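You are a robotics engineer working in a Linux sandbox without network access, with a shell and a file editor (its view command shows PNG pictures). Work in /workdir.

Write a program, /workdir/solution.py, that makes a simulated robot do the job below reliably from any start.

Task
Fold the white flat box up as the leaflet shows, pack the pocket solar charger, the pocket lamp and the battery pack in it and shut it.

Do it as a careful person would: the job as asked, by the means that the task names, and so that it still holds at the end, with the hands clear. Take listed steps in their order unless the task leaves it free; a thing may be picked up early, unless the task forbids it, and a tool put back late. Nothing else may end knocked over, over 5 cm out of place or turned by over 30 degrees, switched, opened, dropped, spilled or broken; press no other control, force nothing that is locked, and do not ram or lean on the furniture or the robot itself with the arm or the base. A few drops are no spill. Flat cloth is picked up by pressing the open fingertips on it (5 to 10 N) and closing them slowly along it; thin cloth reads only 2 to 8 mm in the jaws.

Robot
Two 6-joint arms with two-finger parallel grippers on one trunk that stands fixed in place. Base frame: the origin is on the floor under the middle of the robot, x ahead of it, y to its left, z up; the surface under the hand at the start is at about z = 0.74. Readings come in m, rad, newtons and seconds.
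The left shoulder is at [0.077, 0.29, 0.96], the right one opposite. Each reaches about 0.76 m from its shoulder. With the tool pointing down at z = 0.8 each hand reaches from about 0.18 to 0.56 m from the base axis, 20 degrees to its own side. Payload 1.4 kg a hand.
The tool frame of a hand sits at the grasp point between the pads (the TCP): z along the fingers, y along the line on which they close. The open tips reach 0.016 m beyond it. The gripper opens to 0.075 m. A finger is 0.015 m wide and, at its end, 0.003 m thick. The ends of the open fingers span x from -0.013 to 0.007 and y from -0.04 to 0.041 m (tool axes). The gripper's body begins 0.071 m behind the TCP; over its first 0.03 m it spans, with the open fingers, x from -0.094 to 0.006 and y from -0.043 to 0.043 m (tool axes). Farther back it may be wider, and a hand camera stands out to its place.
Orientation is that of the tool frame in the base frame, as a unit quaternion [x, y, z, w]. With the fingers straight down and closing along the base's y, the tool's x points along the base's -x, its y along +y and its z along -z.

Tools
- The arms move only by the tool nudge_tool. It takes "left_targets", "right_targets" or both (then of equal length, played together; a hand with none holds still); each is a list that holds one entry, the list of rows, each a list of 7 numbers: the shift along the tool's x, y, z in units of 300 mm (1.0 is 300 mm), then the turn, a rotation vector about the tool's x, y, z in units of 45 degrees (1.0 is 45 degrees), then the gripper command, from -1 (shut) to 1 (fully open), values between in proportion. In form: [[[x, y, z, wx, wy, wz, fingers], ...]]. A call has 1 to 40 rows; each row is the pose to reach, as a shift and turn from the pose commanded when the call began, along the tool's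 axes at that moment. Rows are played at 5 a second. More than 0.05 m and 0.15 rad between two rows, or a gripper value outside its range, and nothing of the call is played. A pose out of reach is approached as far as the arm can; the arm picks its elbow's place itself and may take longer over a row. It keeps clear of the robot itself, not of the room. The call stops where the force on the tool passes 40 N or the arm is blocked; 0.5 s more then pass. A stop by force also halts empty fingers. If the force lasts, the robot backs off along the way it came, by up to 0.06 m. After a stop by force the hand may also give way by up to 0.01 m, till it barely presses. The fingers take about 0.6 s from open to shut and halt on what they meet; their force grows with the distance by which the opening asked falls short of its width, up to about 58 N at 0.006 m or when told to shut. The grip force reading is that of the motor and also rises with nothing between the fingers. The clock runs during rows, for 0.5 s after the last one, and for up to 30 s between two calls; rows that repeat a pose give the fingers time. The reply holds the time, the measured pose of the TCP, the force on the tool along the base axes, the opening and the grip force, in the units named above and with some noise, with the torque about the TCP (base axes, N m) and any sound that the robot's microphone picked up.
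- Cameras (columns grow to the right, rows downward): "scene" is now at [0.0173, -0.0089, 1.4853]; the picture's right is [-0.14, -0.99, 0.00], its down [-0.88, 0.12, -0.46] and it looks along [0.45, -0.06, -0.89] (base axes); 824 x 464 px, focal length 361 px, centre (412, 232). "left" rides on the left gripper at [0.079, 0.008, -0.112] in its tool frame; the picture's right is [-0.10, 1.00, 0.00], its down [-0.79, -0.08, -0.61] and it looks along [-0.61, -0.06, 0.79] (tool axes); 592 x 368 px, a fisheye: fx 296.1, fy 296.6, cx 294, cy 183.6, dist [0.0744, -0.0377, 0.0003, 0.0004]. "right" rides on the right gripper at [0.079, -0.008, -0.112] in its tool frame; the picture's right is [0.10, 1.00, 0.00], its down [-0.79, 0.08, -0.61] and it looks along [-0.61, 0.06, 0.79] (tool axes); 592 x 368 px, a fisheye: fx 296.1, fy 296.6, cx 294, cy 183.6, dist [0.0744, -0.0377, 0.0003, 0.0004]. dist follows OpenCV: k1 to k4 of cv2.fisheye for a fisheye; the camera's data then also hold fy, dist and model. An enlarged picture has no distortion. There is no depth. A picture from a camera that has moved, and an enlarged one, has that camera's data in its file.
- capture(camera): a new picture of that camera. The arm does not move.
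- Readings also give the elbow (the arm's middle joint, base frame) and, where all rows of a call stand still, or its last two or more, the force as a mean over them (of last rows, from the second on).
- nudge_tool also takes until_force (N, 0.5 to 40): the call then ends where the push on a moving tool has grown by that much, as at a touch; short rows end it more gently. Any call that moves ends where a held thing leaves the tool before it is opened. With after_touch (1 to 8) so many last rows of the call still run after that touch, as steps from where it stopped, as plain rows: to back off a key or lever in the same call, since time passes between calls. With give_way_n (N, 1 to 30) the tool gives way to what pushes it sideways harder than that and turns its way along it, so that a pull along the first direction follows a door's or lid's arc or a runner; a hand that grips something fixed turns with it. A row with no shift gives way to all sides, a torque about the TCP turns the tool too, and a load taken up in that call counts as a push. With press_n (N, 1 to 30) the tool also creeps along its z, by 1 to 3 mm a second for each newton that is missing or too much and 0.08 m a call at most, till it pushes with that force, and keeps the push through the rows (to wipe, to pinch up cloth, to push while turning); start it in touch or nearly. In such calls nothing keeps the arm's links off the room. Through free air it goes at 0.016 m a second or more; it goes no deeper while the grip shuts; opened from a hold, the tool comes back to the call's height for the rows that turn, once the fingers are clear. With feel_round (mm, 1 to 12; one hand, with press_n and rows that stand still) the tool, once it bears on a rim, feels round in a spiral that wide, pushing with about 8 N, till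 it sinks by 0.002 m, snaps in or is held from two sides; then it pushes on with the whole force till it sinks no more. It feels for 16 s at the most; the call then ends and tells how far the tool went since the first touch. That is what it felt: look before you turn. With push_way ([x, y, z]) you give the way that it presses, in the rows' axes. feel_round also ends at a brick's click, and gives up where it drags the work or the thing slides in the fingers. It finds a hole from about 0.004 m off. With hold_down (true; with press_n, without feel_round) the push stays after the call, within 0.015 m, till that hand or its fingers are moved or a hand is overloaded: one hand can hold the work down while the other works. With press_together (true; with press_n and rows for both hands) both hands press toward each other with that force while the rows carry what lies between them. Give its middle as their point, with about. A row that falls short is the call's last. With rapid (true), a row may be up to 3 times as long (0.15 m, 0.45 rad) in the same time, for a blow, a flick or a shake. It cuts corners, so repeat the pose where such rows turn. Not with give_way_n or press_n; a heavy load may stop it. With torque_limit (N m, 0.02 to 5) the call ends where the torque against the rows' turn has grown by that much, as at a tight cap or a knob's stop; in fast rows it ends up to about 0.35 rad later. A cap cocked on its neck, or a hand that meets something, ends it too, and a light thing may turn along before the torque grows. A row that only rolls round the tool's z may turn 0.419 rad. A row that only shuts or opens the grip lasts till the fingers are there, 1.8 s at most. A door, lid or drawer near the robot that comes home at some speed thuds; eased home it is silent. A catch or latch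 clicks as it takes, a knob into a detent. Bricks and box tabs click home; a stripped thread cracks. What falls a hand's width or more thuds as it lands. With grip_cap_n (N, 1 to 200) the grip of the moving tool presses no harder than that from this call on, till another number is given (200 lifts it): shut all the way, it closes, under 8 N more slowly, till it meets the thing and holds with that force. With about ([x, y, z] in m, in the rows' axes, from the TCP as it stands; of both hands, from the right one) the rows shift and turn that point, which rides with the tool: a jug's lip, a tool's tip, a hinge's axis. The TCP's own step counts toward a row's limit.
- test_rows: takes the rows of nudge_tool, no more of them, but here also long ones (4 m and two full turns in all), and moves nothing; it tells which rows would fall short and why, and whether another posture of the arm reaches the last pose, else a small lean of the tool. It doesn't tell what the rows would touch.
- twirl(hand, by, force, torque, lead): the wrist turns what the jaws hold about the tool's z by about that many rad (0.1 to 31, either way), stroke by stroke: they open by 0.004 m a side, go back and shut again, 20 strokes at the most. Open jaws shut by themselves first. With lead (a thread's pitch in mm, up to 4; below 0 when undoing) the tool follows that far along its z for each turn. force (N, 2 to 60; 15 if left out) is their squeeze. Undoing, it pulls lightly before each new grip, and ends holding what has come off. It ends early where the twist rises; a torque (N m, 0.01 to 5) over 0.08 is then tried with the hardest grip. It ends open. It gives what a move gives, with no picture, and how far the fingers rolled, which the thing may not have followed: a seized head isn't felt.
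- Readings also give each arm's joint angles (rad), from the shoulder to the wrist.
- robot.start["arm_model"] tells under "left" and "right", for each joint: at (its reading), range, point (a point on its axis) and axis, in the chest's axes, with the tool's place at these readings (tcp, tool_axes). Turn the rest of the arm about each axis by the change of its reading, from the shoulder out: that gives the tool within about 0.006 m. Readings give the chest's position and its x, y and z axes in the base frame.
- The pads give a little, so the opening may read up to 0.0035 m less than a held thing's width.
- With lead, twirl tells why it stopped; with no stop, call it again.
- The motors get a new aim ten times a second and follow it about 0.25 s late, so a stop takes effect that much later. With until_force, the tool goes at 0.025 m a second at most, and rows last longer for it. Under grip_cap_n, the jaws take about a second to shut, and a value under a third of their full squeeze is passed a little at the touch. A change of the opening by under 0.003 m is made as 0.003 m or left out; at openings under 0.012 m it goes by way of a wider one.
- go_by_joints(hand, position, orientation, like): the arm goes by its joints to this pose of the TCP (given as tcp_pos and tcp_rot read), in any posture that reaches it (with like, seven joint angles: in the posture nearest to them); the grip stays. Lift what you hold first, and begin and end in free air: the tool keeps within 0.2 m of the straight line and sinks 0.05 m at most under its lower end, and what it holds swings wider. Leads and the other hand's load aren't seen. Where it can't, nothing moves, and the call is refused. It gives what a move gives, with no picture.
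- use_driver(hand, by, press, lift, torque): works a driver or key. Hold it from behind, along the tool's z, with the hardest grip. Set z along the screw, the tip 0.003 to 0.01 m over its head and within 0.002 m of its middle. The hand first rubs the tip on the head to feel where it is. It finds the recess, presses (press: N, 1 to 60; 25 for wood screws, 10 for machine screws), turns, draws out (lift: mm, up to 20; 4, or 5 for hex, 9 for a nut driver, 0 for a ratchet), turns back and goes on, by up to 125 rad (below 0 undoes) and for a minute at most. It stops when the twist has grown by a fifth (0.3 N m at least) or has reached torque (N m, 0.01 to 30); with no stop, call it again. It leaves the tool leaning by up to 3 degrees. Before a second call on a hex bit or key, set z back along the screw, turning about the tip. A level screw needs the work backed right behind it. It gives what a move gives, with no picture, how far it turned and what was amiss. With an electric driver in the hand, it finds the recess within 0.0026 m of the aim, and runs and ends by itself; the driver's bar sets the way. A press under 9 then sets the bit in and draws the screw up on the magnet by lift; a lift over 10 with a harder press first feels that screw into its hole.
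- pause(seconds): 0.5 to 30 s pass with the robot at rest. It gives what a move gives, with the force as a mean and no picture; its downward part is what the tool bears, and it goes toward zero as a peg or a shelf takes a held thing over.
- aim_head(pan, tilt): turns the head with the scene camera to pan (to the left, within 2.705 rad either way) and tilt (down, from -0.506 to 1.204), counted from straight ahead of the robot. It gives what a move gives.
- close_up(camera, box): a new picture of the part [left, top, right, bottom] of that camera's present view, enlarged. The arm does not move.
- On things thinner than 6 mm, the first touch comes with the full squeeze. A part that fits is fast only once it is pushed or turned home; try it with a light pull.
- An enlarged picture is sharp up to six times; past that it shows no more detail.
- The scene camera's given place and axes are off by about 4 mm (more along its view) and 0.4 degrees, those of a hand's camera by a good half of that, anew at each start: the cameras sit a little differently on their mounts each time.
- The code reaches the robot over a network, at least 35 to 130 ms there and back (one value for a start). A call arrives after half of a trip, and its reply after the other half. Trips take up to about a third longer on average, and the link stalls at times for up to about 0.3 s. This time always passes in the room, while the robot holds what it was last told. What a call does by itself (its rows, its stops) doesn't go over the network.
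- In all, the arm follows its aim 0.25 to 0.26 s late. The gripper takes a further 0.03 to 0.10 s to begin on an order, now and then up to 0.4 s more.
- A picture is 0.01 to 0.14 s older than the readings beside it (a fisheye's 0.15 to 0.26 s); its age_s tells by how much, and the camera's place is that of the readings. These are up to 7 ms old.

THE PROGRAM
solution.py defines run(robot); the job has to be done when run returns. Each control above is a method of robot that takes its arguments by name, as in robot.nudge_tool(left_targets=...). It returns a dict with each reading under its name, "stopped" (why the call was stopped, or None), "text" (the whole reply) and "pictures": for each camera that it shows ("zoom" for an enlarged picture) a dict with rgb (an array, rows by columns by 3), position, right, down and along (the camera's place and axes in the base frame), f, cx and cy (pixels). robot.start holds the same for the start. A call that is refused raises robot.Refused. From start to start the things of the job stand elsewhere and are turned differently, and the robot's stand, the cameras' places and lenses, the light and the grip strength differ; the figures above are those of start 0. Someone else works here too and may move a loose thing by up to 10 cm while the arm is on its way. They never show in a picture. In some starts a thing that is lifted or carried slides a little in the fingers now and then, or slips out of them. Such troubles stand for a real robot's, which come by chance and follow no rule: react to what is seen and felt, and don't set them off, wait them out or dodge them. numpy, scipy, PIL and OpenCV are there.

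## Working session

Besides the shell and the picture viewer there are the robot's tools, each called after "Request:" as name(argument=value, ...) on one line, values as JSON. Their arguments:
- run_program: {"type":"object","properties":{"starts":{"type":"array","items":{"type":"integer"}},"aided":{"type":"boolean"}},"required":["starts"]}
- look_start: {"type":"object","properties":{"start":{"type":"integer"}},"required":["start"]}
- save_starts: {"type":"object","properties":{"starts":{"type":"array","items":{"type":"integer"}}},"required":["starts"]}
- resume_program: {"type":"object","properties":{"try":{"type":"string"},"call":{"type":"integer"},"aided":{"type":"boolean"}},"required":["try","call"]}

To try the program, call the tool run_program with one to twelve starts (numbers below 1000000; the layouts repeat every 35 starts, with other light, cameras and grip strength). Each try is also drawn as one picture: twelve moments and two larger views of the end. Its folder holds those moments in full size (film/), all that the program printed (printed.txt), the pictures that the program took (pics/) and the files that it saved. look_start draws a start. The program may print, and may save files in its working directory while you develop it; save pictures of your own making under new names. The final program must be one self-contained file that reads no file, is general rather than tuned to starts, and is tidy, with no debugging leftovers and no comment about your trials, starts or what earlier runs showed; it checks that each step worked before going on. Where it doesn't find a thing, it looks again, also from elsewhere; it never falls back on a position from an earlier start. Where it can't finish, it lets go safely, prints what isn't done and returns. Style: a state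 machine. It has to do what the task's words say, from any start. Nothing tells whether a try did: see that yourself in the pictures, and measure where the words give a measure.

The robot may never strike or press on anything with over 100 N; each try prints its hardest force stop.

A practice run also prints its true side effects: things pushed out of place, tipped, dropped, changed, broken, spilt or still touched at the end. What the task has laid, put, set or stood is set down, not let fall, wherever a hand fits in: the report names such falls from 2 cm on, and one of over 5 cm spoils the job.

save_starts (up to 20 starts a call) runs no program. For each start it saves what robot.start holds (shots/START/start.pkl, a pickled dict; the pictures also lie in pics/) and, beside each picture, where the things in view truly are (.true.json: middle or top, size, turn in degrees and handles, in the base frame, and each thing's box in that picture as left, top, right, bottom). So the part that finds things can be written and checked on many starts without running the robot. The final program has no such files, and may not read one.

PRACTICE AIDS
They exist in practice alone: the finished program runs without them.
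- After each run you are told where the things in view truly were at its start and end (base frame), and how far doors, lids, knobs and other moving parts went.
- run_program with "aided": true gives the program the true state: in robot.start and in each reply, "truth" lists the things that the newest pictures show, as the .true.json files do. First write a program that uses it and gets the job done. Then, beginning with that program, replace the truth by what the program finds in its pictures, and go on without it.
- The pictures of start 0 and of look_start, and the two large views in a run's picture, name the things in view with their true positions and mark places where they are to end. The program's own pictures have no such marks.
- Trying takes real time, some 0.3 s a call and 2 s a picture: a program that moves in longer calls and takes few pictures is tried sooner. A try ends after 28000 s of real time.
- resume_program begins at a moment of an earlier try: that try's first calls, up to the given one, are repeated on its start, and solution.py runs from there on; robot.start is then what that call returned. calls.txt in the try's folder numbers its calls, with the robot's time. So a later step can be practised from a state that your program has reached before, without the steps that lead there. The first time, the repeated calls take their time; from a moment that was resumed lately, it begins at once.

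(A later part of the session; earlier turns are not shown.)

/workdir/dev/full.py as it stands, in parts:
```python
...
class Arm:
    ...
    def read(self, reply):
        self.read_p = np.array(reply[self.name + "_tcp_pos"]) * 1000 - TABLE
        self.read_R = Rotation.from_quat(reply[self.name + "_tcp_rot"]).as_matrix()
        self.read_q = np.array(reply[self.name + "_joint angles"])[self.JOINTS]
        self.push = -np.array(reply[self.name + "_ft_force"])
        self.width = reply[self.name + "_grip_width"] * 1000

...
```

```bash
cd /workdir/runs/186_start253; sed -n '204,216p;237,249p;280,308p' trace.txt | sed -E 's/ w([0-9]+)\.[0-9]/ w\1/g' | cut -c1-170; echo; sed -n '19,35p;57,63p;87,95p' trace.txt | cut -c1-170; cd ..; echo; grep -h -E "seen.*(lw|rw)[0-9]" 184_*/trace.txt 186_*/trace.txt | grep -o -E "(lw|rw)[0-9/]+" | sort | uniq -c
```

```text
== lw/l15 #359 t724 [415.  -90.   57.7] 24
  agree #364 0.95
  0 #364 r(-54 61 58) F(2 -0 -0) w35  
  1 #365 r(-53 61 28) F(1 -0 -0) w9  
  2 #369 l(165 151 24) F(0 -0 -0) w54 r(-53 60 57) F(1 -1 1) w9  box(2 -0 -0|1)
  3 #370 l(163 104 26) F(0 -1 0) w54 r(-52 60 57) F(-1 0 1) w9  box(2 -0 -0|1)
  4 #371 l(164 106 24) F(0 -1 -0) w8 r(-53 59 56) F(-1 0 2) w9 lw 23 box(-2 -3 -2|3)
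  5 #372 l(165 105 14) F(-1 -0 -1) w8 r(-52 58 32) F(2 -0 -4) w9 lw 26 box(-1 -4 -1|2)
  6 #374 l(165 104 14) F(0 -1 -1) w8  box(0 -5 -1|2)
  7 #376 l(164 91 21) F(0 -2 -4) w8 lw 78 box(-0 -6 -1|0)
  8 #377 l(166 125 100) F(-0 -0 1) w30 lw 42 box(-0 -10 -0|0)
  agree #379 0.94
  seen #380 [423.5 -95.   56.8] lw41 
== rw/r9 #412 t853 [381. 101. -64.] 29
  agree #417 0.95
  0 #417 l(-53 -61 58) F(0 0 0) w35  
  1 #418 l(-53 -60 26) F(-0 0 -2) w9 iw 91 
  2 #422 l(-52 -59 56) F(-0 0 1) w9 r(165 -153 25) F(-0 -0 0) w54  
  3 #423 l(-52 -59 56) F(-0 -1 1) w9 r(165 -105 27) F(0 -0 -1) w54  
  4 #424 l(-53 -60 56) F(-1 1 2) w9 r(166 -100 30) F(1 -1 -1) w2 bw -4 rw 47 box(-1 1 3|1)
  5 #425 l(-50 -59 28) F(1 0 -1) w9 r(170 -99 14) F(-1 0 1) w2 bw -1 lid -3 box(2 2 2|1)
  6 #427 r(169 -99 14) F(0 0 -0) w2 wt 89 box(2 2 2|1)
  7 #429 r(169 -84 18) F(-1 1 -3) w2 rw 100 box(5 9 1|1)
  8 #430 r(164 -124 98) F(-0 -1 1) w30 rw 55 lid -0 box(2 2 2|0)
  agree #433 0.95
  seen #434 [383.5 100.  -62.5] rw53 
== l/r6 #483 t981 [383.5 100.  -62.5] 17
  agree #489 0.95
  0 #489 l(-38 95 52) F(1 0 1) w29 r(214 -3 47) F(1 1 -1) w36  
  1 #490 l(-18 97 32) F(-0 -1 -9) w2 r(214 -2 47) F(0 0 -0) w36  
  2 #491 l(-18 97 32) F(1 -1 -10) w2 r(209 1 22) F(-1 2 -3) w1  
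  3 #493 l(-18 97 32) F(0 -0 -10) w1 r(137 2 130) F(-2 0 -0) w1 bw 41 lid 12 fl 74 
  4 #494 l(-18 97 32) F(1 1 -9) w1 r(252 -50 14) F(1 1 -1) w0 bw 16 lid 0 fl 77 
  5 #495 l(-18 97 32) F(-0 0 -9) w1 r(46 -50 113) F(-3 3 -0) w0 rbe 90 lid 10 lbe 90 
  6 #496 l(-18 97 32) F(1 -0 -10) w1 r(36 -82 111) F(-1 -1 -0) w62 lid 20 
  7 #498 l(-18 97 32) F(1 0 -10) w2 r(23 -85 98) F(-2 -1 -0) w62 lid 23 
  8 #499 l(-54 119 72) F(1 1 -0) w24 r(26 -84 99) F(-1 -0 -1) w62 bw 90 lid 19 
  9 #500 l(-53 127 79) F(-1 1 1) w0 r(26 -84 99) F(0 -0 -1) w62  
  10 #503 l(13 122 97) F(0 -2 -1) w0 r(26 -84 99) F(-1 -0 0) w62 lid 16 lw 36 box(-5 -0 -3|0)
  11 #504 l(2 89 89) F(3 -4 -3) w0 r(28 -66 97) F(-2 5 -2) w62 bw 83 rw 97 lid 26 lw 86 box(-6 -1 -5|0)
  12 #505 l(-5 78 75) F(3 -3 -1) w0 r(21 -65 95) F(-3 8 -6) w63 fl 90 lw 47 box(-6 -1 -5|0)
  13 #506 l(-11 78 67) F(2 -4 0) w0 r(16 -64 92) F(-3 6 -6) w63 fl 96 box(-6 -1 -5|0)
  14 #507 l(-16 77 58) F(4 -4 0) w0 r(11 -63 88) F(-2 6 -8) w63 lid 32 fl 99 box(-6 -1 -5|0)
  15 #508 l(-20 76 50) F(5 -4 0) w0 r(8 -62 83) F(-2 9 -10) w63 lid 39 box(-5 -0 -5|0)
  16 #509 l(-14 114 54) F(1 -0 0) w0 r(-0 -70 74) F(-2 -3 -1) w62 bw 91 rw 86 lid 48 fl 78 lw 34 box(-4 0 -7|0)
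  17 #511 l(-45 134 128) F(-0 0 0) w0 r(-5 -71 61) F(-1 -0 -4) w62 lid 61 lw 28 box(-4 0 -7|0)
  18 #513 r(-5 -71 60) F(-1 -1 -3) w62  box(-4 0 -7|0)
  19 #515  rbe 87 bw 50 rw 56 lid 34 lw 35 box(-5 -0 -8|0)
  agree #516 0.83
  agree #518 0.83
  agree #520 0.83
  agree #523 0.80
  agree #526 0.84
  agree #529 0.85
  seen #529 [382.5 100.  -71.2] bw51 lid36 fl74/78 box(-5 0 1|0) s(5 -50 -0) l(4 8 2) b(4 60 -2)

== Hr(457,-68,174) #85 t134 [377.  -28.  -66.5] 
  agree #90 0.95
  0 #90 r(68 -130 16) F(-0 0 1) w40.3  
  1 #91 r(68 -134 3) F(-0 -0 -1) w40.3  
  2 #92 r(69 -101 9) F(0 -1 1) w40.3  
  7 #93 r(70 -106 2) F(1 -1 -3) w35.2  
TROUBLE #93 the right jaws read 35.2 mm
== recover #93
  agree #97 0.95
  seen #97 [378.  -28.  -66.7]  
== Hr(438,-68,173) #97 t164 [378.  -28.  -66.7] 
  agree #102 0.95
  0 #102 r(67 -127 17) F(1 1 0) w40.3  
  1 #103 r(69 -135 3) F(-1 -0 -0) w40.3  
  2 #104 r(70 -103 8) F(-0 1 -1) w40.3  box(-1 6 1|0)
  7 #105 r(72 -105 1) F(-0 -1 -5) w35.2  box(-1 6 1|0)
TROUBLE #105 the right jaws read 35.2 mm
== Hr(404,-6,-5) #141 t261 [383.5 -25.5 -65.3] 
  agree #146 0.95
  0 #146 r(74 -127 14) F(-1 0 -1) w40.3  
  1 #147 r(76 -134 -0) F(1 1 -2) w40.3  
  2 #148 r(76 -99 6) F(-0 -1 -0) w40.3  box(-1 8 1|0)
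  7 #149 r(77 -102 -1) F(0 -1 -6) w35.2  box(-1 8 1|0)
TROUBLE #149 the right jaws read 35.2 mm
== Hr(420,-18,-13) #180 t333 [399.5 -18.  -62.7] 
  agree #185 0.95
  0 #185 r(80 -128 16) F(0 1 1) w40.3  
  1 #186 r(79 -129 2) F(0 -1 -0) w40.3  
  2 #187 r(77 -105 4) F(-1 2 2) w40.3  box(-3 15 1|0)
  7 #188 r(75 -105 -1) F(-0 0 -5) w38.4  box(-4 16 1|0)
  0 #190 r(75 -117 96) F(-2 0 -1) w41.6  box(-5 3 2|0)
  agree #192 0.94
  seen #193 [415.5 -14.  -11.2]  

      1 lw41
      2 lw53
      9 lw54
     10 lw55
      2 lw56
      4 rw53
      4 rw54
     13 rw55
      3 rw56
```

```bash
cd /workdir; cat dev/dj.py; cat dev/t1.py; cat dev/ed.py; cat dev/fullrun.sh; cat dev/build.py
```

```text
"""the job with logging and checkpoints; truth is only printed"""
from hz import *
import full,time,traceback
from p1 import tf,TN
from p3 import LONG
BACK={v:k for k,v in LONG.items()}
class Rec:
    def __init__(s,robot,start=None): s.r=robot; s.start=start or robot.start; s.Refused=robot.Refused; s.n=0; s.truth={}; s.clock=0; s.log=[]; s.f=open('trace.txt','w'); s.note(robot.start)
    def note(s,r):
        for t in r.get('truth') or []: s.truth[t['name'].replace('white flat box ','')]=t
        s.clock=r.get('clock',s.clock)
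    def say(s,*a): print(*a,file=s.f,flush=True)
    def __getattr__(s,name):
        def f(**kw):
            r=getattr(s.r,name)(**kw); s.n+=1; s.note(r)
            if s.n<30: s.log.append((name,kw,r))
            if r.get('stopped'): s.say('   STOP',s.n,r['stopped'][:90])
            for l in r['text'].split('\n'):
                if any(k in l.lower() for k in('heard','out of reach')): s.say('   TEXT',s.n,l[:160])
            return r
        return f
def instrument(j,r):
    H,E=j.hands,j.eyes; f=lambda v:'(%.0f %.0f %.0f)'%tuple(v); r.last={}; r.bias=r.__dict__.get('bias')
    def tang(): return {SHORT[k]:t['now'] for k,t in r.truth.items() if k in SHORT}
    def off():
        if 'white flat box' not in r.truth or E.box is None or r.bias is None: return ''
        t=r.truth['white flat box']; p=tf(t)+r.bias; d=E.box.inner(p*(1,1,0)); dy=wrap(p[2]-E.box.pose[2])
        return '' if abs(d).max()<2.5 and abs(dy)<1 and not t['tilt'] else 'box(%.0f %.0f %.0f|%s)'%(d[0],d[1],dy,t['tilt'])
    def play(beats,w,check=None):
        for i,b in enumerate(beats):
            n=r.n
            try: Hands.play(H,[b],w,check if b.settle else None)
            finally:
                if b.settle: check=None
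                a=tang(); ch=' '.join('%s %.0f'%(k,v) for k,v in a.items() if abs(v-r.last.get(k,0))>2); r.last.update({k:v for k,v in a.items() if abs(v-r.last.get(k,0))>2})
                if r.n>n: r.say('  %d #%d'%(i,r.n),' '.join('%s%s F%s w%.1f'%(h[0],f(E.box.inner(a.tip()[0])),f(a.push@E.box.axes),a.width) for h,a in H.arms.items() if not a.parked),ch,off())
            if r.__dict__.get('fails') and r.fails[0]==i: r.fails.pop(0); raise Trouble('injected')
    H.play=play
    agree=Sight.agreement
    def agreement(s,pose,angles):
        v=agree(s,pose,angles); r.say('  agree #%d %.2f'%(r.n,v)); return v
    Sight.agreement=agreement
    ci=E.confirm_item
    def confirm_item(n,c):
        fr=ci(n,c); r.say('  confirm',n,fr.pose-E.items[n].pose); return fr
    E.confirm_item=confirm_item
    def wrap_state(name):
        g=getattr(j,name)
        def state():
            tag=''
            if name=='haul': tag='H%s(%.0f,%.0f,%.0f)'%(j.task.worker[0],*j.path[-1])
            if name in('shift','drag'): tag='%s%s%d:%s(%.0f,%.0f)'%(name[0].upper(),j.task.worker[0],j.task.grip.slant(),j.item[0],*j.target.pose[:2])
            if name in('fold','pack'): tag='%s/%s%.0f'%(''.join(w[0] for w in j.step.name.split()[-2:] if w!='the'),j.task.worker[0],j.planner.ease(j.task,E.box.pose)[0])
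            if tag:
                r.tags=r.__dict__.get('tags',[])+[name+(j.item if name in('shift','drag') else '' if name=='haul' else j.step.name)]
                if len(r.tags)>7 and len(set(r.tags[-(8 if name in('shift','pack') else 5):]))==1: print('LOOP'); return None
                r.say('==',tag,'#%d t%.0f'%(r.n,r.clock),E.box.pose,j.step.tasks(j.planner).index(j.task) if name=='fold' else ''); print(tag,end=' ')
            if name=='choose': ck(j,r)
            if name=='recover': r.say('== recover #%d'%r.n)
            free=(j.expected[1] or ['back wall','lid','flap']) if j.expected else []
            try: nxt=g()
            except Trouble as e: r.say('TROUBLE #%d'%r.n,e); print('#%d'%r.n,end=' '); raise
            if name=='survey':
                if r.truth: r.bias=E.box.pose-tf(r.truth['white flat box'])
                pickle.dump((r.start,r.log),open('log.pkl','wb'))
            if name=='calibrate': r.say('cal',[(len(c.sightings),np.degrees(c.arm.errors[:6]),c.arm.errors[6:9],'%.2f'%np.sqrt(np.mean(c.misses(c.arm.errors/c.DOUBT)[18:]**2))) for c in j.calibrations.values() if c.sightings])
            if name=='inspect':
                a=tang(); txt=' '.join('%s%.0f'%(BACK[k],E.angles[k])+('/%.0f'%a[BACK[k]] if BACK[k] in a and abs(a[BACK[k]]-E.angles[k])>4 else '') for k in free)
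                r.say('  seen #%d'%r.n,E.box.pose,txt,off(),*['%s%s'%(n[0],f(E.box.inner(fr.origin)+up(wrap(2*(fr.pose[2]-E.box.pose[2]))/2))) for n,fr in E.items.items() if E.in_tray(fr)])
                if txt: print('[%s]'%txt,end=' ')
            return nxt
        state.__name__=name; setattr(j,name,state)
    for n in 'survey calibrate inspect choose fold haul shift pack recover'.split(): wrap_state(n)
def ck(j,r):
    os.makedirs('ck',exist_ok=True); E={k:v for k,v in j.eyes.__dict__.items() if k not in('hands','room','confirm_item')}
    if not os.path.exists('ck/room.pkl'): pickle.dump((r.start,j.eyes.room),open('ck/room.pkl','wb'))
    pickle.dump((j.hands.arms,j.calibrations,E,len(j.stages),r.truth,r.bias),open('ck/%d.pkl'%r.n,'wb'))
def restore(robot,run,n):
    d='/workdir/runs/%s/ck/'%run; start,room=pickle.load(open(d+'room.pkl','rb')); arms,cal,E,ns,truth,bias=pickle.load(open(d+'%d.pkl'%n,'rb'))
    r=Rec(robot,start); r.n=n
    if 'white flat box' in r.truth and abs(tf(r.truth['white flat box'])-tf(truth['white flat box'])).max()>15: raise RuntimeError('replay diverged')
    r.truth={**truth,**r.truth}; r.bias=bias; j=Job(r); j.hands.arms=arms; j.calibrations=cal; j.eyes.__dict__.update(E); j.hands.room=j.eyes.room=room
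    j.planner=Planner(arms,j.eyes); j.stages=j.stages[-max(ns+(int(run[:3])<185),3):]; j.uncalibrated=[]
    for st in j.stages[-3]: st.laid=j.eyes.in_tray(j.eyes.items[st.item])
    return j,r
def go(j,r):
    instrument(j,r)
    try: j.run()
    except Exception: traceback.print_exc(limit=-4); raise
    finally: print('t%.0f'%r.clock)
def run(robot):
    r=Rec(robot); go(Job(r),r)
Job.MOST_TROUBLES=12
class Halt(BaseException): pass
def resume(run,n,moves=99,prepare=None):
    def f(robot):
        j,r=restore(robot,run,n); choose=j.choose; count=[0]
        def limited():
            count[0]+=1
            return choose() if count[0]<=moves else None
        j.choose=limited; j.survey=lambda:j.choose
        if prepare: prepare(j,r)
        b=r.bias; instrument(j,r); j.survey=lambda:j.choose; j.run(); print('t%.0f'%r.clock); robot.aim_head(pan=2.5,tilt=0)
    return f
def fail(*beats):
    def prepare(j,r): r.fails=list(beats)
    return prepare
def jolt(du=0,dv=0,dyaw=0,**arms):
    """perturb the believed box pose, and the arms' believed tips (box axes)"""
    def prepare(j,r):
        b=j.eyes.box
        for h,d in arms.items(): a=j.hands.arms[h]; a.errors[6:9]-=b.axes@vec(*d); a.restart()
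        j.eyes.box=Frame(*b.outer((du,dv,0))[:2],b.pose[2]+dyaw)
    return prepare
class Lab:
    """free experiments from a checkpoint"""
    def __init__(s,robot,run,n): s.j,s.r=restore(robot,run,n); s.H,s.E=s.j.hands,s.j.eyes
    def rep(s,tag='',*keys):
        f=lambda v:'(%.1f %.1f %.1f)'%tuple(v); E=s.E; t=s.r.truth['white flat box']; p=tf(t)+s.r.bias; d=E.box.inner(p*(1,1,0))
        a={SHORT[k]:t['now'] for k,t in s.r.truth.items() if k in SHORT}
        print(tag,' '.join('%s%s F(%.0f %.0f %.0f) w%.1f'%(h[0],f(E.box.inner(a.tip()[0])),*(a.push@E.box.axes),a.width) for h,a in s.H.arms.items() if not a.parked),'b(%.0f %.0f %.0f)'%(d[0],d[1],wrap(p[2]-E.box.pose[2])),' '.join('%s%.0f'%(k,a[k]) for k in keys if k in a))
    def do(s,beats,hand,side=-1,v=True,keys=()):
        for i,b in enumerate(within(s.E.box,on_side(side,beats))):
            try: s.H.play([b],hand)
            finally:
                if v: s.rep(' %d'%i,*keys)
    def snap(s,h): return s.H.call('capture',camera=h)
def lab(f,run,n):
    def g(robot):
        b=Lab(robot,run,n)
        try: f(b)
        except Trouble as e: print('TROUBLE',b.r.n,e)
        print('t%.0f'%b.r.clock); robot.aim_head(pan=2.5,tilt=0)
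    return g
from dj import *
import re,glob
class Fake:
    Refused=Exception; start={}
def load(run,n):
    return restore(Fake(),run,n)[0]
def leads(j,task):
    out=[]
    for role,ways in enumerate(task.poses):
        a=j.hands.arms[task.hands[role]]; m=(0,0)
        for w in j.eyes.box.ways(ways):
            if np.linalg.norm(w.force)>3:
                q=a.solve(w.p,w.R,a.posture(w.p,w.R)[0])[0]; at,R,points,axes=a.chain(q)
                lead=np.cross(axes,at+R@TIP-points)@w.force/a.STIFFNESS
                m=max(m,(round(np.linalg.norm(a.chain(q+lead)[0]-at)),round(np.linalg.norm(w.force))))
        out.append(m)
    return out
if __name__=='__main__':
  for f in sorted(glob.glob('/workdir/runs/1[5-7]*/trace.txt')):
    run=f.split('/')[-2]
    if not os.path.exists('/workdir/runs/%s/ck/room.pkl'%run) or not any(k in run for k in ('167_','173_','start161','start207')): continue
    o=[]
    for m in re.finditer(r'== (\w+)/([lr])\d+ #(\d+) t\d+ \[.*\] (\d+)',open(f).read()):
        try: j=load(run,int(m.group(3)))
        except Exception as e: continue
        steps=[s for st in make_stages() for s in st if ''.join(w[0] for w in s.name.split()[-2:] if w!='the')==m.group(1) and not s.item]
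        T=steps[0].tasks(j.planner)
        if int(m.group(4))<len(T): o.append('%s%s%s'%(m.group(1),m.group(4),str(leads(j,T[int(m.group(4))])).replace(' ','')))
    print(run,*o)
  far=footprint({**FLAT,'left side':82,'left front ear':-12,'left back ear':-12}); far=far[far[:,2]>8]
  far=np.array([(u,100+z*0.14,z) for u in range(-110,106,5) for z in (15,30,45)])
  for heading,holder in ((0,0),(0,-90),(0,90),(0,-45),(180,90),(180,-90),(180,180)):
    print(heading,holder,[round(float((KDTree(far).query(b)[0]-Arm.RADII[:13]).min())) for tilt in (12,24,36) for b in [Arm.hand(vec(-30,55,3),ry(tilt*cosd(heading))@rx(-22)@tool(holder),0)]])
def path(f): return '/workdir/parts/'+f+('' if f.endswith('.py') else '.py')
def sub(f,a,b,n=1):
    s=open(path(f)).read(); assert s.count(a)==n,(f,a,s.count(a)); open(path(f),'w').write(s.replace(a,b))
def span(f,a,b,new):
    s=open(path(f)).read(); i=s.index(a); j=s.index(b,i) if b else len(s); open(path(f),'w').write(s[:i]+new+s[j:])
#!/bin/bash
cd /workdir; python3 dev/build.py; printf "import sys; sys.path.insert(0,'/workdir/dev')\nfrom dj import *\n" > solution.py; python3 -c "import solution; print(solution.run)"; date
import glob,sys
def build(out='/workdir/dev/full.py'):
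    open(out,'w').write(''.join(open(f).read() for f in sorted(glob.glob('/workdir/parts/*.py'))))
if __name__=='__main__': build(*sys.argv[1:])
```

```bash
cd /workdir; cat parts/10_base.py
```

```text
"""Fold a flat mailer box, pack three things in it and shut it.

Lengths are in millimetres, angles in degrees and forces in newtons unless a name says otherwise. Places are in
the robot's base frame, with z counted from the table top. The box has its own frame: u runs from the middle of
its floor toward the lid, and v to the left of that.
"""
import contextlib
import copy
import functools
import itertools
import re
from collections import namedtuple

import cv2
import numpy as np
from scipy import ndimage, optimize, sparse
from scipy.sparse.csgraph import dijkstra
from scipy.spatial import KDTree
from scipy.spatial.transform import Rotation

TABLE = np.array([0, 0, 740.0])
HANDS = ("left", "right")
OTHER = {"left": "right", "right": "left"}


class Trouble(Exception):
    """A step did not go as planned."""


# ---------------------------------------------------------------------------------------------------- geometry

def vec(*a):
    return np.array(a, float)


def unit(v):
    return np.asarray(v, float) / np.linalg.norm(v)


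def turn(rotvec):
    return cv2.Rodrigues(np.asarray(rotvec, float))[0]


def turn_of(matrix):
    return Rotation.from_matrix(matrix).as_rotvec()


def rx(degrees):
    return turn([np.radians(degrees), 0, 0])


def ry(degrees):
    return turn([0, np.radians(degrees), 0])


def rz(degrees):
    return turn([0, 0, np.radians(degrees)])


def cosd(degrees):
    return np.cos(np.radians(degrees))


def sind(degrees):
    return np.sin(np.radians(degrees))


def wrap(degrees):
    return (degrees + 180) % 360 - 180


def up(height):
    return vec(0, 0, height)


MIRROR = np.diag([1.0, -1.0, 1.0])
TIP = up(16)


def tool(heading, tilt=0, lean=0):
    """A hand that points down with its camera toward heading, tipped that way by tilt and toward -y by lean."""
    return rx(lean) @ rz(heading) @ ry(tilt) @ rx(180)


Way = namedtuple("Way", "p R gap force", defaults=(None, None, None, (0, 0, 0)))
Way.__doc__ = "Fingertip place, hand orientation, opening and push. None keeps the former value."


def follow(last, way):
    return Way(*(old if new is None else np.asarray(new, float) for old, new in zip(last, way)))


class Frame:
    """A place on the table with a heading. With side = 1 its y axis is mirrored."""

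    def __init__(self, x, y, yaw, side=-1):
        self.pose = vec(x, y, yaw)
        self.origin = vec(x, y, 0)
        self.flip = MIRROR if side > 0 else np.eye(3)
        self.axes = rz(yaw) @ self.flip

    def outer(self, p):
        return self.origin + np.asarray(p, float) @ self.axes.T

    def inner(self, p):
        return (p - self.origin) @ self.axes

    def ways(self, ways):
        return [Way(None if w.p is None else self.outer(w.p), None if w.R is None else self.axes @ w.R @ self.flip,
                    w.gap, self.axes @ vec(*w.force)) for w in ways]


def spins(poses):
    """The rotation matrices of many poses (x, y, yaw)."""
    return Rotation.from_rotvec(np.radians(poses[:, 2:]) * up(1)).as_matrix()


def placed(poses, points):
    """The points of a frame, for many poses of that frame."""
    return np.asarray(points, float) @ spins(poses).transpose(0, 2, 1) + (poses * (1, 1, 0))[:, None]


# ---------------------------------------------------------------------------------------------------- the arms

class Arm:
    """One arm: its kinematics, the errors of its readings, what it was last told and what it last read."""

    JOINTS = [0, 1, 3, 4, 5, 6]
    STIFFNESS = vec(80, 80, 80, 10, 10, 10) * 1000
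    FRICTION = vec(3.5, 5, 3, 3.5, 4, 3.5) / 1000
    LONGEST_LEAD = 95  # A command much farther from the hand than this is stopped as blocked.

    def __init__(self, name, start):
        model = start["arm_model"][name]
        chest = np.array(start["chest position"]) * 1000 - TABLE
        self.name, self.side = name, 1 if name == "left" else -1
        self.home = np.array(model["at"])[self.JOINTS]
        self.points = np.array(model["point"])[self.JOINTS] * 1000 + chest
        self.axes = np.array([unit(a) for a in np.array(model["axis"])[self.JOINTS]])
        self.limits = np.array(model["range"])[self.JOINTS]
        self.tcp = np.array(model["tcp"]) * 1000 + chest
        u, _, v = np.linalg.svd(np.array(model["tool_axes"]).T)
        self.tool = u @ v
        self.errors = np.zeros(18)
        self.read(start)
        self.gap, self.parked = self.width, False
        self.told = (self.read_p, self.read_R)
        self.restart()

    def read(self, reply):
        self.read_p = np.array(reply[self.name + "_tcp_pos"]) * 1000 - TABLE
        self.read_R = Rotation.from_quat(reply[self.name + "_tcp_rot"]).as_matrix()
        self.read_q = np.array(reply[self.name + "_joint angles"])[self.JOINTS]
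        self.push = -np.array(reply[self.name + "_ft_force"])
        self.width = reply[self.name + "_grip_width"] * 1000

    def restart(self):
        """Aim at where the hand is, without any push."""
        self.q = self.joints()
        self.heading = np.zeros(6)
        self.aim = Way(*self.true_tip(self.q), self.gap, np.zeros(3))

    def anchor(self):
        """Commands are relative and drift: in free air, take up what the readings differ from the plan."""
        p, R = self.chain(self.q)[:2]
        self.told = (self.told[0] + 0.8 * (self.read_p - p), turn(0.8 * turn_of(self.read_R @ R.T)) @ self.told[1])

    def chain(self, q):
        R, t, points, axes = np.eye(3), np.zeros(3), [], []
        for point, axis, angle in zip(self.points, self.axes, q - self.home):
            points.append(R @ point + t)
            axes.append(R @ axis)
            step = turn(axis * angle)
            t, R = t + R @ (point - step @ point), R @ step
        return R @ self.tcp + t, R @ self.tool, np.array(points), np.array(axes)

    def inverse(self, p, R, q, offset=0):
        for _ in range(40):
            at, facing, points, axes = self.chain(q + offset)
            miss = np.r_[p - at, 200 * turn_of(R @ facing.T)]
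            if np.linalg.norm(miss) < 0.02:
                break
            J = np.r_[np.cross(axes, at - points).T, 200 * axes.T]
            step = np.linalg.solve(J.T @ J + 10 * np.eye(6), J.T @ miss)
            q = np.clip(q + step * min(1, 0.4 / abs(step).max()), *self.limits.T)
        return q, np.linalg.norm(miss)

    def joints(self):
        return self.inverse(self.read_p, self.read_R, self.read_q)[0]

    def true_tip(self, q, errors=None):
        """Errors: six joint offsets, shift and turn of the arm's foot, shift and turn of its camera."""
        e = self.errors if errors is None else errors
        p, R = self.chain(q + e[:6])[:2]
        mount, foot = turn(e[9:12]), self.points[0]
        return foot + e[6:9] + mount @ (p + R @ TIP - foot), mount @ R

    def tip(self):
        return self.true_tip(self.joints())

    def solve(self, p, R, q):
        e = self.errors
        mount, foot = turn(e[9:12]), self.points[0]
        return self.inverse(foot + mount.T @ (p - R @ TIP - e[6:9] - foot), mount.T @ R, q, e[:6])

    def plan(self, ways, step):
        """Commands that lead the fingertip through the ways, allowing for the joints' softness and friction."""
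        commands, last, q, heading = [], self.aim, self.q, self.heading
        for way in ways:
            way = follow(last, way)
            spin = turn_of(last.R.T @ way.R)
            n = int(np.ceil(max(np.linalg.norm(way.p - last.p) / step, np.linalg.norm(spin) / 0.135,
                                np.linalg.norm(way.force - last.force) / 5, 1) - 1e-9))
            for share in np.arange(1, n + 1) / n:
                p, force = last.p + share * (way.p - last.p), last.force + share * (way.force - last.force)
                before = q
                q, miss = self.solve(p, last.R @ turn(spin * share), q)
                if miss > (6 if share == 1 else 30):
                    raise Trouble("the %s hand cannot reach %s" % (self.name, p.round()))
                heading = np.clip(heading + (q - before) / self.FRICTION, -1, 1)
                at, R, points, axes = self.chain(q)
                levers = np.cross(axes, at + R @ TIP - points)
                lead = levers @ force / self.STIFFNESS
                lead = lead / max(np.linalg.norm(self.chain(q + lead)[0] - at) / self.LONGEST_LEAD, 1)
                lead = lead + heading * self.FRICTION
                commands.append((*self.chain(np.clip(q + lead, *self.limits.T))[:2], float(way.gap)))
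            last = way
        return commands, (last, q, heading)

    def rows(self, commands):
        p, R = self.told
        return [[*map(float, R.T @ (q - p) / 300), *map(float, turn_of(R.T @ S) / (np.pi / 4)),
                 float(np.clip(gap / 37.5 - 1, -1, 1))] for q, S, gap in commands]

    def posture(self, p, R):
        """For many fingertip poses: the joints, the degrees left to their nearest limit, and the arm's corners."""
        upper, fore, foot = 264, 252.3, self.points[0] + self.errors[6:9]
        wrist = p - R @ vec(44, 0, 182.3)
        swing = np.arctan2(wrist[..., 1] - foot[1], wrist[..., 0] - foot[0])
        out = np.stack([np.cos(swing), np.sin(swing), 0 * swing], -1)
        across = np.cross(up(1), out)
        pitch = np.arctan2((R[..., 2] * out).sum(-1), R[..., 2, 2]) % (2 * np.pi)

        def toward(angle):
            return out * np.sin(angle)[..., None] + up(1) * np.cos(angle)[..., None]

        pivot = np.cross(across, toward(pitch))
        knuckle, shoulder = wrist - 74 * toward(pitch), foot + 20 * out + up(40.9)
        span = knuckle - shoulder
        bend = np.arccos(np.clip(((span ** 2).sum(-1) - upper ** 2 - fore ** 2) / (2 * upper * fore), -1, 1))
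        lift = (np.arctan2((span * out).sum(-1), span[..., 2])
                - np.arctan2(fore * np.sin(bend), upper + fore * np.cos(bend)))
        yaw = np.arccos(np.clip(-self.side * (R[..., 2] * across).sum(-1), -1, 1))
        roll = self.side * np.arctan2((R[..., 1] * pivot).sum(-1), (R[..., 0] * pivot).sum(-1))
        q = np.stack([-self.side * swing, lift, bend + 0.2405, pitch - lift - bend - 0.2405, yaw, roll], -1)
        q = q - self.errors[:6]
        room = np.minimum(np.minimum(q - self.limits[:, 0], self.limits[:, 1] - q).min(-1),
                          np.minimum((bend - 0.35) / 2, lift + 0.45))
        elbow, crook = shoulder + upper * toward(lift), knuckle - 245 * toward(lift + bend + 0.2405)
        return q, np.degrees(room), (shoulder, elbow, crook, knuckle, wrist, pivot)

    RADII = vec(9, 9, 15, 15, 3, 3, 3, 3, 38, 38, 33, 17, 10, 34, 43, 44, 38, 48, 72, 70, 50, 50, 55)
    FINGERS, HAND, BELOW_ELBOW = 4, 13, 17

    @staticmethod
    def hand(p, R, gap):
        """The middles of the balls that stand for the hand."""
        balls = vec((-3, gap / 2, -6), (-3, -gap / 2, -6), (-10, gap / 2, -32), (-10, -gap / 2, -32),
                    *itertools.product((3, -91), (-40, 40), (-90,)),
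                    (-25, 0, -85), (-70, 0, -85), (-44, 0, -130), (85, 0, -136), (30, 0, -136))
        return p[..., None, :] + balls @ np.swapaxes(R, -1, -2)

    def balls(self, p, R, gap, corners):
        """The middles of the balls that stand for the hand and the arm."""
        shoulder, elbow, crook, knuckle, wrist, pivot = corners
        arm = [wrist + 10 * pivot, wrist - 54 * pivot] + [knuckle + k * (crook - knuckle) for k in (0, .25, .5, .78)]
        arm += [elbow + k * (shoulder - elbow) for k in (0, .3, .6, .9)]
        return np.concatenate([self.hand(p, R, gap), np.stack(arm, -2)], -2)

    def figure(self):
        """The balls as the arm stands now."""
        p, R = self.tip()
        return self.balls(p, R, self.width, self.posture(p, R)[2])

    def rest(self):
        """A pose beside the table's middle, out of the head camera's view of it."""
        return Way(self.points[0] * (1, 1, 0) + vec(190, 165 * self.side, 190), tool(180 + 40 * self.side), 60)

    def aside(self, swing):
        """A pose over the tallest things, swung outward so that the table's end is in view too."""
        return Way(self.points[0] * (1, 1, 0) + rz(swing * self.side) @ vec(280, 0, 320), tool(180 + swing * self.side, 25), 60)


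def apart(a, b):
    """The room between two arms, given by their balls."""
    distance = np.linalg.norm(a[..., :, None, :] - b[..., None, :, :], axis=-1)
    return (distance - Arm.RADII - Arm.RADII[:, None]).min((-1, -2))


def between(a, b, share):
    return a[0] + share * (b[0] - a[0]), a[1] @ turn(share * turn_of(a[1].T @ b[1])), b[2]


def strides(a, b, longest):
    angle = np.linalg.norm(turn_of(a[1].T @ b[1]))
    return int(np.ceil(max(np.linalg.norm(b[0] - a[0]) / longest, angle * 330 / longest, 1)))


class Body:
    """Both arms behind one interface."""

    def __init__(self, robot):
        self.robot = robot
        self.arms = {h: Arm(h, robot.start) for h in HANDS}
        self.clicked = False

    def call(self, name, **arguments):
        try:
            reply = getattr(self.robot, name)(**arguments)
        except self.robot.Refused as refusal:
            raise Trouble("%s was refused: %s" % (name, refusal))
        if "left_tcp_pos" in reply:
            for arm in self.arms.values():
                arm.read(reply)
        self.clicked |= bool(re.search(r"heard.*click", reply["text"]))
        return reply

    def figures(self):
        return [arm.figure() for arm in self.arms.values()]

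    def wait(self, seconds):
        self.call("pause", seconds=seconds)

    def settle(self, hands):
        for _ in range(2):
            for h in hands:
                self.arms[h].anchor()
            self.move({h: [Way()] for h in hands})

    def move(self, ways, step=45):
        """Lead the fingertips through their ways together. A hand without ways keeps its pose and its push."""
        plans = {h: self.arms[h].plan(w, step) for h, w in ways.items() if w}
        count = max(len(commands) for commands, _ in plans.values())
        standing = {h: (*arm.told, arm.gap) for h, arm in self.arms.items()}
        todo = {h: plans[h][0] + plans[h][0][-1:] * (count - len(plans[h][0])) for h in plans}
        stops = 0
        while count:
            rows, origin = {h: [] for h in todo}, []
            last = {h: self.arms[h].told for h in todo}
            for i in range(count):
                n = min(max(strides(last[h], todo[h][i], 9 if stops and not i else 49) for h in todo), 40)
                far = max(np.linalg.norm(turn_of(self.arms[h].told[1].T @ todo[h][i][1])) for h in todo)
                if origin and (len(origin) + n > 40 or far > 2.9):
                    break
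                for h in todo:
                    rows[h] += [between(last[h], todo[h][i], k / n) for k in range(1, n + 1)]
                    last[h] = todo[h][i]
                origin += [i] * n
            reply = self.call("nudge_tool", **{h + "_targets": [self.arms[h].rows(rows[h])] for h in rows})
            short = re.search(r"row (\d+): .*?short by (\d+\.\d+) m", reply["text"])
            played = min(int(short.group(1)), len(origin)) if short else len(origin)
            done, why = origin[played - 1] + 1, reply["stopped"]
            for h in rows:
                self.arms[h].told, self.arms[h].gap = rows[h][played - 1][:2], rows[h][played - 1][2]
            if why:
                stops += 0.15 if "left the tool" in why else 1 if "force on the tool" in why else 2
                for h, arm in self.arms.items():
                    arm.told = (arm.read_p, arm.read_R)
                    if h not in todo:
                        lead = np.linalg.norm(standing[h][0] - arm.read_p)
                        todo[h] = [between(arm.told, standing[h], 1 / max(lead / 88, 1))] * count
                row = re.search(r"row (\d+)", why)
                done = origin[min(int(row.group(1)), len(origin)) - 1] if row else done - 1
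            elif short:
                stops += 2 if float(short.group(2)) > 0.014 else 0.3
            if stops >= 2:
                for arm in self.arms.values():
                    arm.restart()
                raise Trouble(why or "a pose was out of reach")
            todo, count = {h: commands[done:] for h, commands in todo.items()}, count - done
        for h, (_, state) in plans.items():
            self.arms[h].aim, self.arms[h].q, self.arms[h].heading = state
```

```bash
cd /workdir/runs; python3 - <<'E'
import re,glob
# ear grips: z at touch beat, after slide, final
rows=[]
for f in sorted(glob.glob('18[46]_*/trace.txt')):
    L=open(f).read().split('\n')
    for i,l in enumerate(L):
        m=re.match(r'  0 #\d+ ([lr])\((-?\d+) (-?\d+) (-?\d+)\) F\S+ \S+ \S+ w(40|39)\.\d',l)
        if m and abs(abs(int(m.group(3)))-127)<12 and abs(int(m.group(2))-74)<16:
            o=[]
            for k in L[i:i+8]:
                mm=re.match(r'  (\d) #\d+ ([lr])\((-?\d+) (-?\d+) (-?\d+)\) F\((\S+) (\S+) (\S+)\) w(\S+)(.*)',k)
                if not mm or int(mm.group(1))>7: break
                b=re.search(r'box\((-?\d+) (-?\d+)',mm.group(10))
                o.append('%s:%d,%s,F%s%s'%(mm.group(1),abs(int(mm.group(4))),mm.group(5),mm.group(8),'b'+b.group(2) if b else ''))
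                w=float(mm.group(9))
                if mm.group(1)=='7': break
            rows.append((w<36.8,f[9:12],m.group(1),' '.join(o),w))
for r in sorted(rows): print(*r)
E
```

```text
False 222 l 0:128,18,F0 1:128,4,F-5 2:113,4,F-4b3 7:113,1,F-9b6 38.4
False 222 r 0:127,18,F-1 1:132,1,F-2 2:116,1,F0b3 3:106,4,F1b11 7:110,-2,F-6b11 38.4
False 222 r 0:129,17,F-0 1:129,3,F-3 2:121,3,F-6 3:111,5,F-1b-9 7:109,-2,F-6b-10 38.4
False 223 l 0:128,12,F0 1:130,-0,F-2 2:107,2,F0b8 7:108,-3,F-6b9 38.6
False 223 l 0:128,17,F1 1:128,4,F-4 2:111,4,F1b5 7:109,0,F-8b9 38.4
False 223 r 0:127,17,F-0 1:126,4,F-3 2:116,5,F-2 3:107,6,F0b-10 7:106,1,F-6b-12 38.4
False 224 l 0:126,18,F0 1:128,3,F-1 2:107,4,F-0b12 7:103,0,F-8b18 38.6
False 224 r 0:128,17,F-0 1:132,2,F-0 2:105,5,F1b12 7:105,-1,F-4b13 38.6
False 224 r 0:128,17,F0 1:130,3,F-1 2:114,3,F-2b-3 7:113,0,F-11b-5 38.4
False 225 l 0:128,17,F-0 1:128,2,F-3 2:113,2,F-2b-5 7:113,-1,F-8b-7 38.4
False 225 l 0:128,17,F0 1:132,2,F-4 2:114,2,F0b-4 7:114,-2,F-6b-6 38.4
False 225 l 0:128,17,F1 1:128,3,F-3 2:112,3,F-2b-6 7:112,-1,F-9b-7 38.4
False 225 r 0:127,18,F-1 1:127,4,F-5 2:109,5,F-3b8 7:108,1,F-9b9 38.4
False 226 l 0:127,18,F-0 1:128,3,F-3 2:116,3,F-4 3:111,4,F0b7 7:111,0,F-8b9 38.3
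False 226 r 0:127,19,F-0 1:129,4,F-2 2:114,4,F-3b-5 7:113,1,F-10b-7 38.3
False 226 r 0:128,17,F0 1:129,3,F-3 2:109,4,F0b8 7:108,-0,F-10b10 38.6
False 227 l 0:126,18,F1 1:127,3,F-3 2:118,3,F-3 3:107,4,F-0b-11 7:109,0,F-8b-12 38.4
False 227 l 0:127,16,F-1 1:130,2,F-2 2:113,3,F-1b-6 7:111,-0,F-8b-10 38.4
False 227 r 0:127,16,F0 1:128,2,F-2 2:121,2,F-3 3:111,3,F-0b6 7:111,-1,F-8b7 38.4
False 227 r 0:128,14,F-0 1:127,4,F-0 2:113,4,F-2b-5 7:113,-0,F-5b-6 38.4
False 228 l 0:128,19,F1 1:129,3,F-3 2:116,3,F-4 3:110,4,F-2b-8 7:110,-1,F-8b-9 38.2
False 228 l 0:129,16,F0 1:129,3,F-5 2:110,3,F-1b-9 7:110,-1,F-8b-10 38.2
False 228 r 0:127,17,F-0 1:130,2,F-3 2:114,3,F-0b3 7:112,-1,F-8b5 38.2
False 230 l 0:126,19,F-0 1:128,3,F-6 2:121,3,F-5 3:108,4,F-0b-9 7:109,-1,F-9b-10 38.5
False 230 l 0:128,18,F0 1:130,2,F-5 2:111,3,F-1b-8 7:110,-1,F-6b-9 38.5
False 230 r 0:128,18,F0 1:130,4,F-5 2:118,4,F-3 3:108,5,F-0b8 7:108,-0,F-5b9 38.5
False 232 r 0:126,13,F0 1:125,1,F-1 2:104,2,F0b-14 7:103,-2,F-4b-15 38.6
False 232 r 0:126,14,F0 1:126,1,F-3 2:110,2,F-1b-8 7:111,-1,F-4b-9 38.6
False 232 r 0:127,16,F1 1:127,4,F-3 2:114,4,F-1b5 7:107,1,F-6b13 38.3
False 232 r 0:127,18,F2 1:128,6,F-7 2:118,5,F-3 3:112,6,F-2b-7 39.7
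False 232 r 0:129,14,F0 1:135,1,F-1 2:106,5,F-0b-10 7:106,-2,F-3b-13 38.6
False 233 l 0:127,16,F-0 1:128,2,F-3 2:110,2,F-4b-10 7:110,-2,F-9b-11 38.6
False 233 l 0:127,18,F0 1:129,3,F-3 2:111,4,F-1b-9 7:111,-2,F-7b-10 38.6
False 233 r 0:128,17,F0 1:129,3,F-1 2:109,3,F-1b8 7:109,-1,F-5b9 38.3
False 234 l 0:125,18,F-0 1:125,3,F-4 2:121,4,F-4 3:116,5,F-2 4:107,5,F-1b-10 7:109,-1,F-7b-11 38.4
False 234 r 0:127,19,F-0 1:127,5,F-3 2:117,5,F-2 3:114,5,F-2b4 7:113,2,F-8b5 38.4
False 235 l 0:127,19,F-0 1:130,3,F-2 2:118,3,F-2 3:107,7,F-1b-9 7:108,-1,F-7b-9 38.4
False 235 l 0:129,17,F-0 1:128,3,F-2 2:118,3,F-4 3:108,6,F-0b-9 7:109,-1,F-9b-10 38.4
False 235 r 0:127,17,F-0 1:129,3,F-3 2:115,3,F-0b5 7:113,-1,F-8b8 38.4
False 236 l 0:125,17,F-0 1:127,4,F-6 2:117,3,F-2b-3 3:110,4,F-1b-9 7:109,-1,F-6b-12 38.4
False 236 l 0:126,16,F-0 1:130,0,F-3 2:108,2,F-0b-11 7:108,-3,F-4b-12 38.8
False 236 l 0:128,17,F-0 1:131,3,F-1 2:112,3,F0b-7 7:111,-0,F-6b-9 38.4
False 236 r 0:127,18,F-0 1:127,3,F-4 2:114,3,F-2b4 7:112,-0,F-9b6 38.4
False 237 l 0:127,19,F-0 1:127,4,F-2 2:113,4,F-2b-5 7:112,-0,F-8b-6 38.4
False 237 l 0:128,15,F0 1:130,3,F-3 2:113,3,F-0b-5 7:113,-2,F-9b-6 38.4
False 237 l 0:129,16,F-0b-2 1:127,3,F-7b-2 2:124,3,F-4b-2 3:109,7,F-1b-9 7:108,-1,F-6b-11 38.4
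False 237 r 0:127,16,F-0 1:128,3,F-1 2:109,3,F-0b8 7:109,-1,F-7b9 38.4
False 238 l 0:127,18,F0 1:129,2,F-2 2:112,2,F-1b-6 7:112,-2,F-7b-7 38.5
False 238 l 0:128,15,F0 1:130,3,F-3 2:111,3,F-1b-7 7:112,-2,F-10b-8 38.5
False 238 r 0:127,17,F-0 1:127,3,F-5 2:113,3,F-2b4 7:113,-0,F-7b4 38.5
False 239 l 0:127,19,F0 1:127,5,F-3 2:121,5,F-3 3:112,6,F-2b-7 7:111,1,F-8b-8 38.4
False 239 r 0:126,16,F0 1:126,0,F-3 2:104,1,F-0b-14 7:103,-3,F-3b-15 38.4
False 239 r 0:127,17,F-1b-0 1:128,3,F-4b-0 2:117,3,F-3b-0 3:112,3,F0b5 7:111,-1,F-6b8 38.4
False 240 l 0:127,20,F0 1:129,4,F-4 2:121,4,F-4 3:109,5,F-0b-9 7:110,0,F-6b-10 38.3
False 240 r 0:128,17,F1 1:127,4,F-3 2:115,4,F-0b3 40.6
False 241 l 0:127,19,F0 1:130,3,F-2 2:112,3,F-0b5 7:111,-1,F-8b7 38.3
False 241 r 0:127,17,F0 1:130,3,F-3 2:113,3,F-0b6 7:109,-1,F-6b11 38.3
False 241 r 0:127,18,F0 1:130,5,F-4 2:111,5,F-3b-9 7:110,1,F-9b-11 38.3
False 243 l 0:127,16,F0 1:128,4,F-1 2:117,4,F-1 3:109,5,F-2b7 7:110,-1,F-8b8 38.4
False 243 r 0:127,14,F-0 1:128,-0,F-3 2:112,-0,F-1b-5 7:112,-4,F-5b-6 38.4
False 243 r 0:129,17,F0 1:131,4,F-4 2:116,4,F-2b-3 3:109,6,F-1b-10 7:109,1,F-7b-10 38.4
False 244 l 0:128,14,F1 1:130,4,F-2 2:113,5,F-3b-6 7:114,1,F-10b-7 38.4
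False 244 r 0:126,15,F-0 1:127,4,F-5 2:113,5,F-3b4 7:112,1,F-6b5 38.4
False 244 r 0:126,19,F1 1:128,5,F-3 2:117,4,F-4 3:107,8,F0b8 7:107,1,F-9b10 38.5
False 249 l 0:127,18,F1 1:128,4,F-4 2:121,4,F-3 3:119,4,F-1 4:109,4,F-2b9 7:110,-0,F-10b11 38.5
False 249 l 0:128,17,F0 1:130,3,F-3 2:117,2,F-3 3:112,2,F-1b5 7:109,-2,F-8b10 38.5
False 249 r 0:126,16,F-1 1:125,4,F-3 2:112,4,F-2b-5 7:100,-0,F-6b-16 38.5
False 249 r 0:127,15,F-1 1:127,0,F-4 2:106,1,F0b11 7:106,-3,F-4b13 38.5
False 249 r 0:127,19,F-0b0 1:127,4,F-4b0 2:113,4,F-1b-4 7:111,1,F-8b-6 38.5
False 253 l 0:128,19,F-0 1:130,4,F-2 2:108,4,F-2b-10 7:110,0,F-7b-10 38.4
False 253 r 0:128,16,F1 1:129,2,F-0 2:105,4,F2b15 7:105,-1,F-5b16 38.4
False 253 r 0:128,18,F1 1:128,3,F-4 2:116,3,F-3b3 3:108,6,F-1b11 7:109,-1,F-8b11 38.4
False 254 l 0:128,16,F-0 1:131,3,F-2 2:111,4,F-1b8 7:112,0,F-7b9 38.5
False 254 r 0:127,17,F-0 1:129,3,F-1 2:111,3,F-0b-8 7:111,-0,F-6b-9 38.5
False 254 r 0:128,18,F-0 1:129,3,F-3 2:107,5,F-0b11 7:103,0,F-6b15 38.6
False 255 l 0:126,18,F-0 1:128,3,F-6 2:120,3,F-3 3:111,3,F-1b6 7:112,-1,F-8b8 38.4
False 255 l 0:126,18,F-0 1:129,2,F-5 2:107,4,F-1b13 7:106,-1,F-6b16 38.4
False 255 r 0:127,17,F-0 1:126,5,F-4 2:119,5,F-4 3:115,6,F-3b-2 4:113,5,F-3b-5 7:110,2,F-12b-7 38.4
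False 255 r 0:127,17,F-1 1:127,5,F-3 2:113,5,F-2b-5 7:110,1,F-8b-8 38.4
True 222 r 0:127,17,F-0 1:129,3,F-3 2:119,3,F-2 3:107,7,F-1b-11 7:107,1,F-6b-11 35.2
True 224 r 0:127,18,F0 1:135,2,F-1 2:106,6,F-1b7 7:105,2,F-4b8 35.8
True 226 r 0:127,19,F0 1:128,5,F-3 2:121,3,F-7 3:120,4,F-3 4:119,4,F-7 5:119,4,F-6 6:98,8,F-0b-19 7:99,4,F-9b-22 35.1
True 235 l 0:128,16,F0 1:129,3,F-4 2:119,3,F-1 3:104,7,F0b-10 7:105,2,F-7b-10 35.7
True 237 l 0:127,17,F-0 1:129,3,F-5 2:123,3,F-5 3:102,10,F-1b-8 7:105,2,F-7b-8 35.3
True 238 l 0:127,18,F0 1:130,2,F-3 2:123,2,F-3 3:109,5,F-1b-7 7:107,-0,F-8b-7 35.4
True 243 r 0:128,17,F0 1:130,4,F-3 2:120,4,F-5 3:120,4,F-7 4:103,7,F0b-16 7:105,3,F-11b-16 36.1
True 244 l 0:129,17,F1 1:131,3,F-3 2:115,3,F-0b-5 3:101,8,F1b-9 7:104,2,F-7b-9 35.0
True 253 r 0:127,14,F-1 1:134,-0,F-2 2:99,6,F-0b8 7:102,-1,F-6b8 35.2
True 253 r 0:127,17,F0 1:135,3,F-0 2:103,8,F-1b6 7:105,1,F-5b6 35.2
True 253 r 0:127,17,F1 1:133,2,F0 2:100,8,F0 7:103,1,F-6 35.2
True 253 r 0:128,14,F0 1:135,-1,F-2 2:101,4,F0b10 7:104,-1,F-7b10 35.5
True 253 r 0:130,16,F1 1:134,3,F-1 2:101,9,F1 7:106,2,F-3 35.2
```

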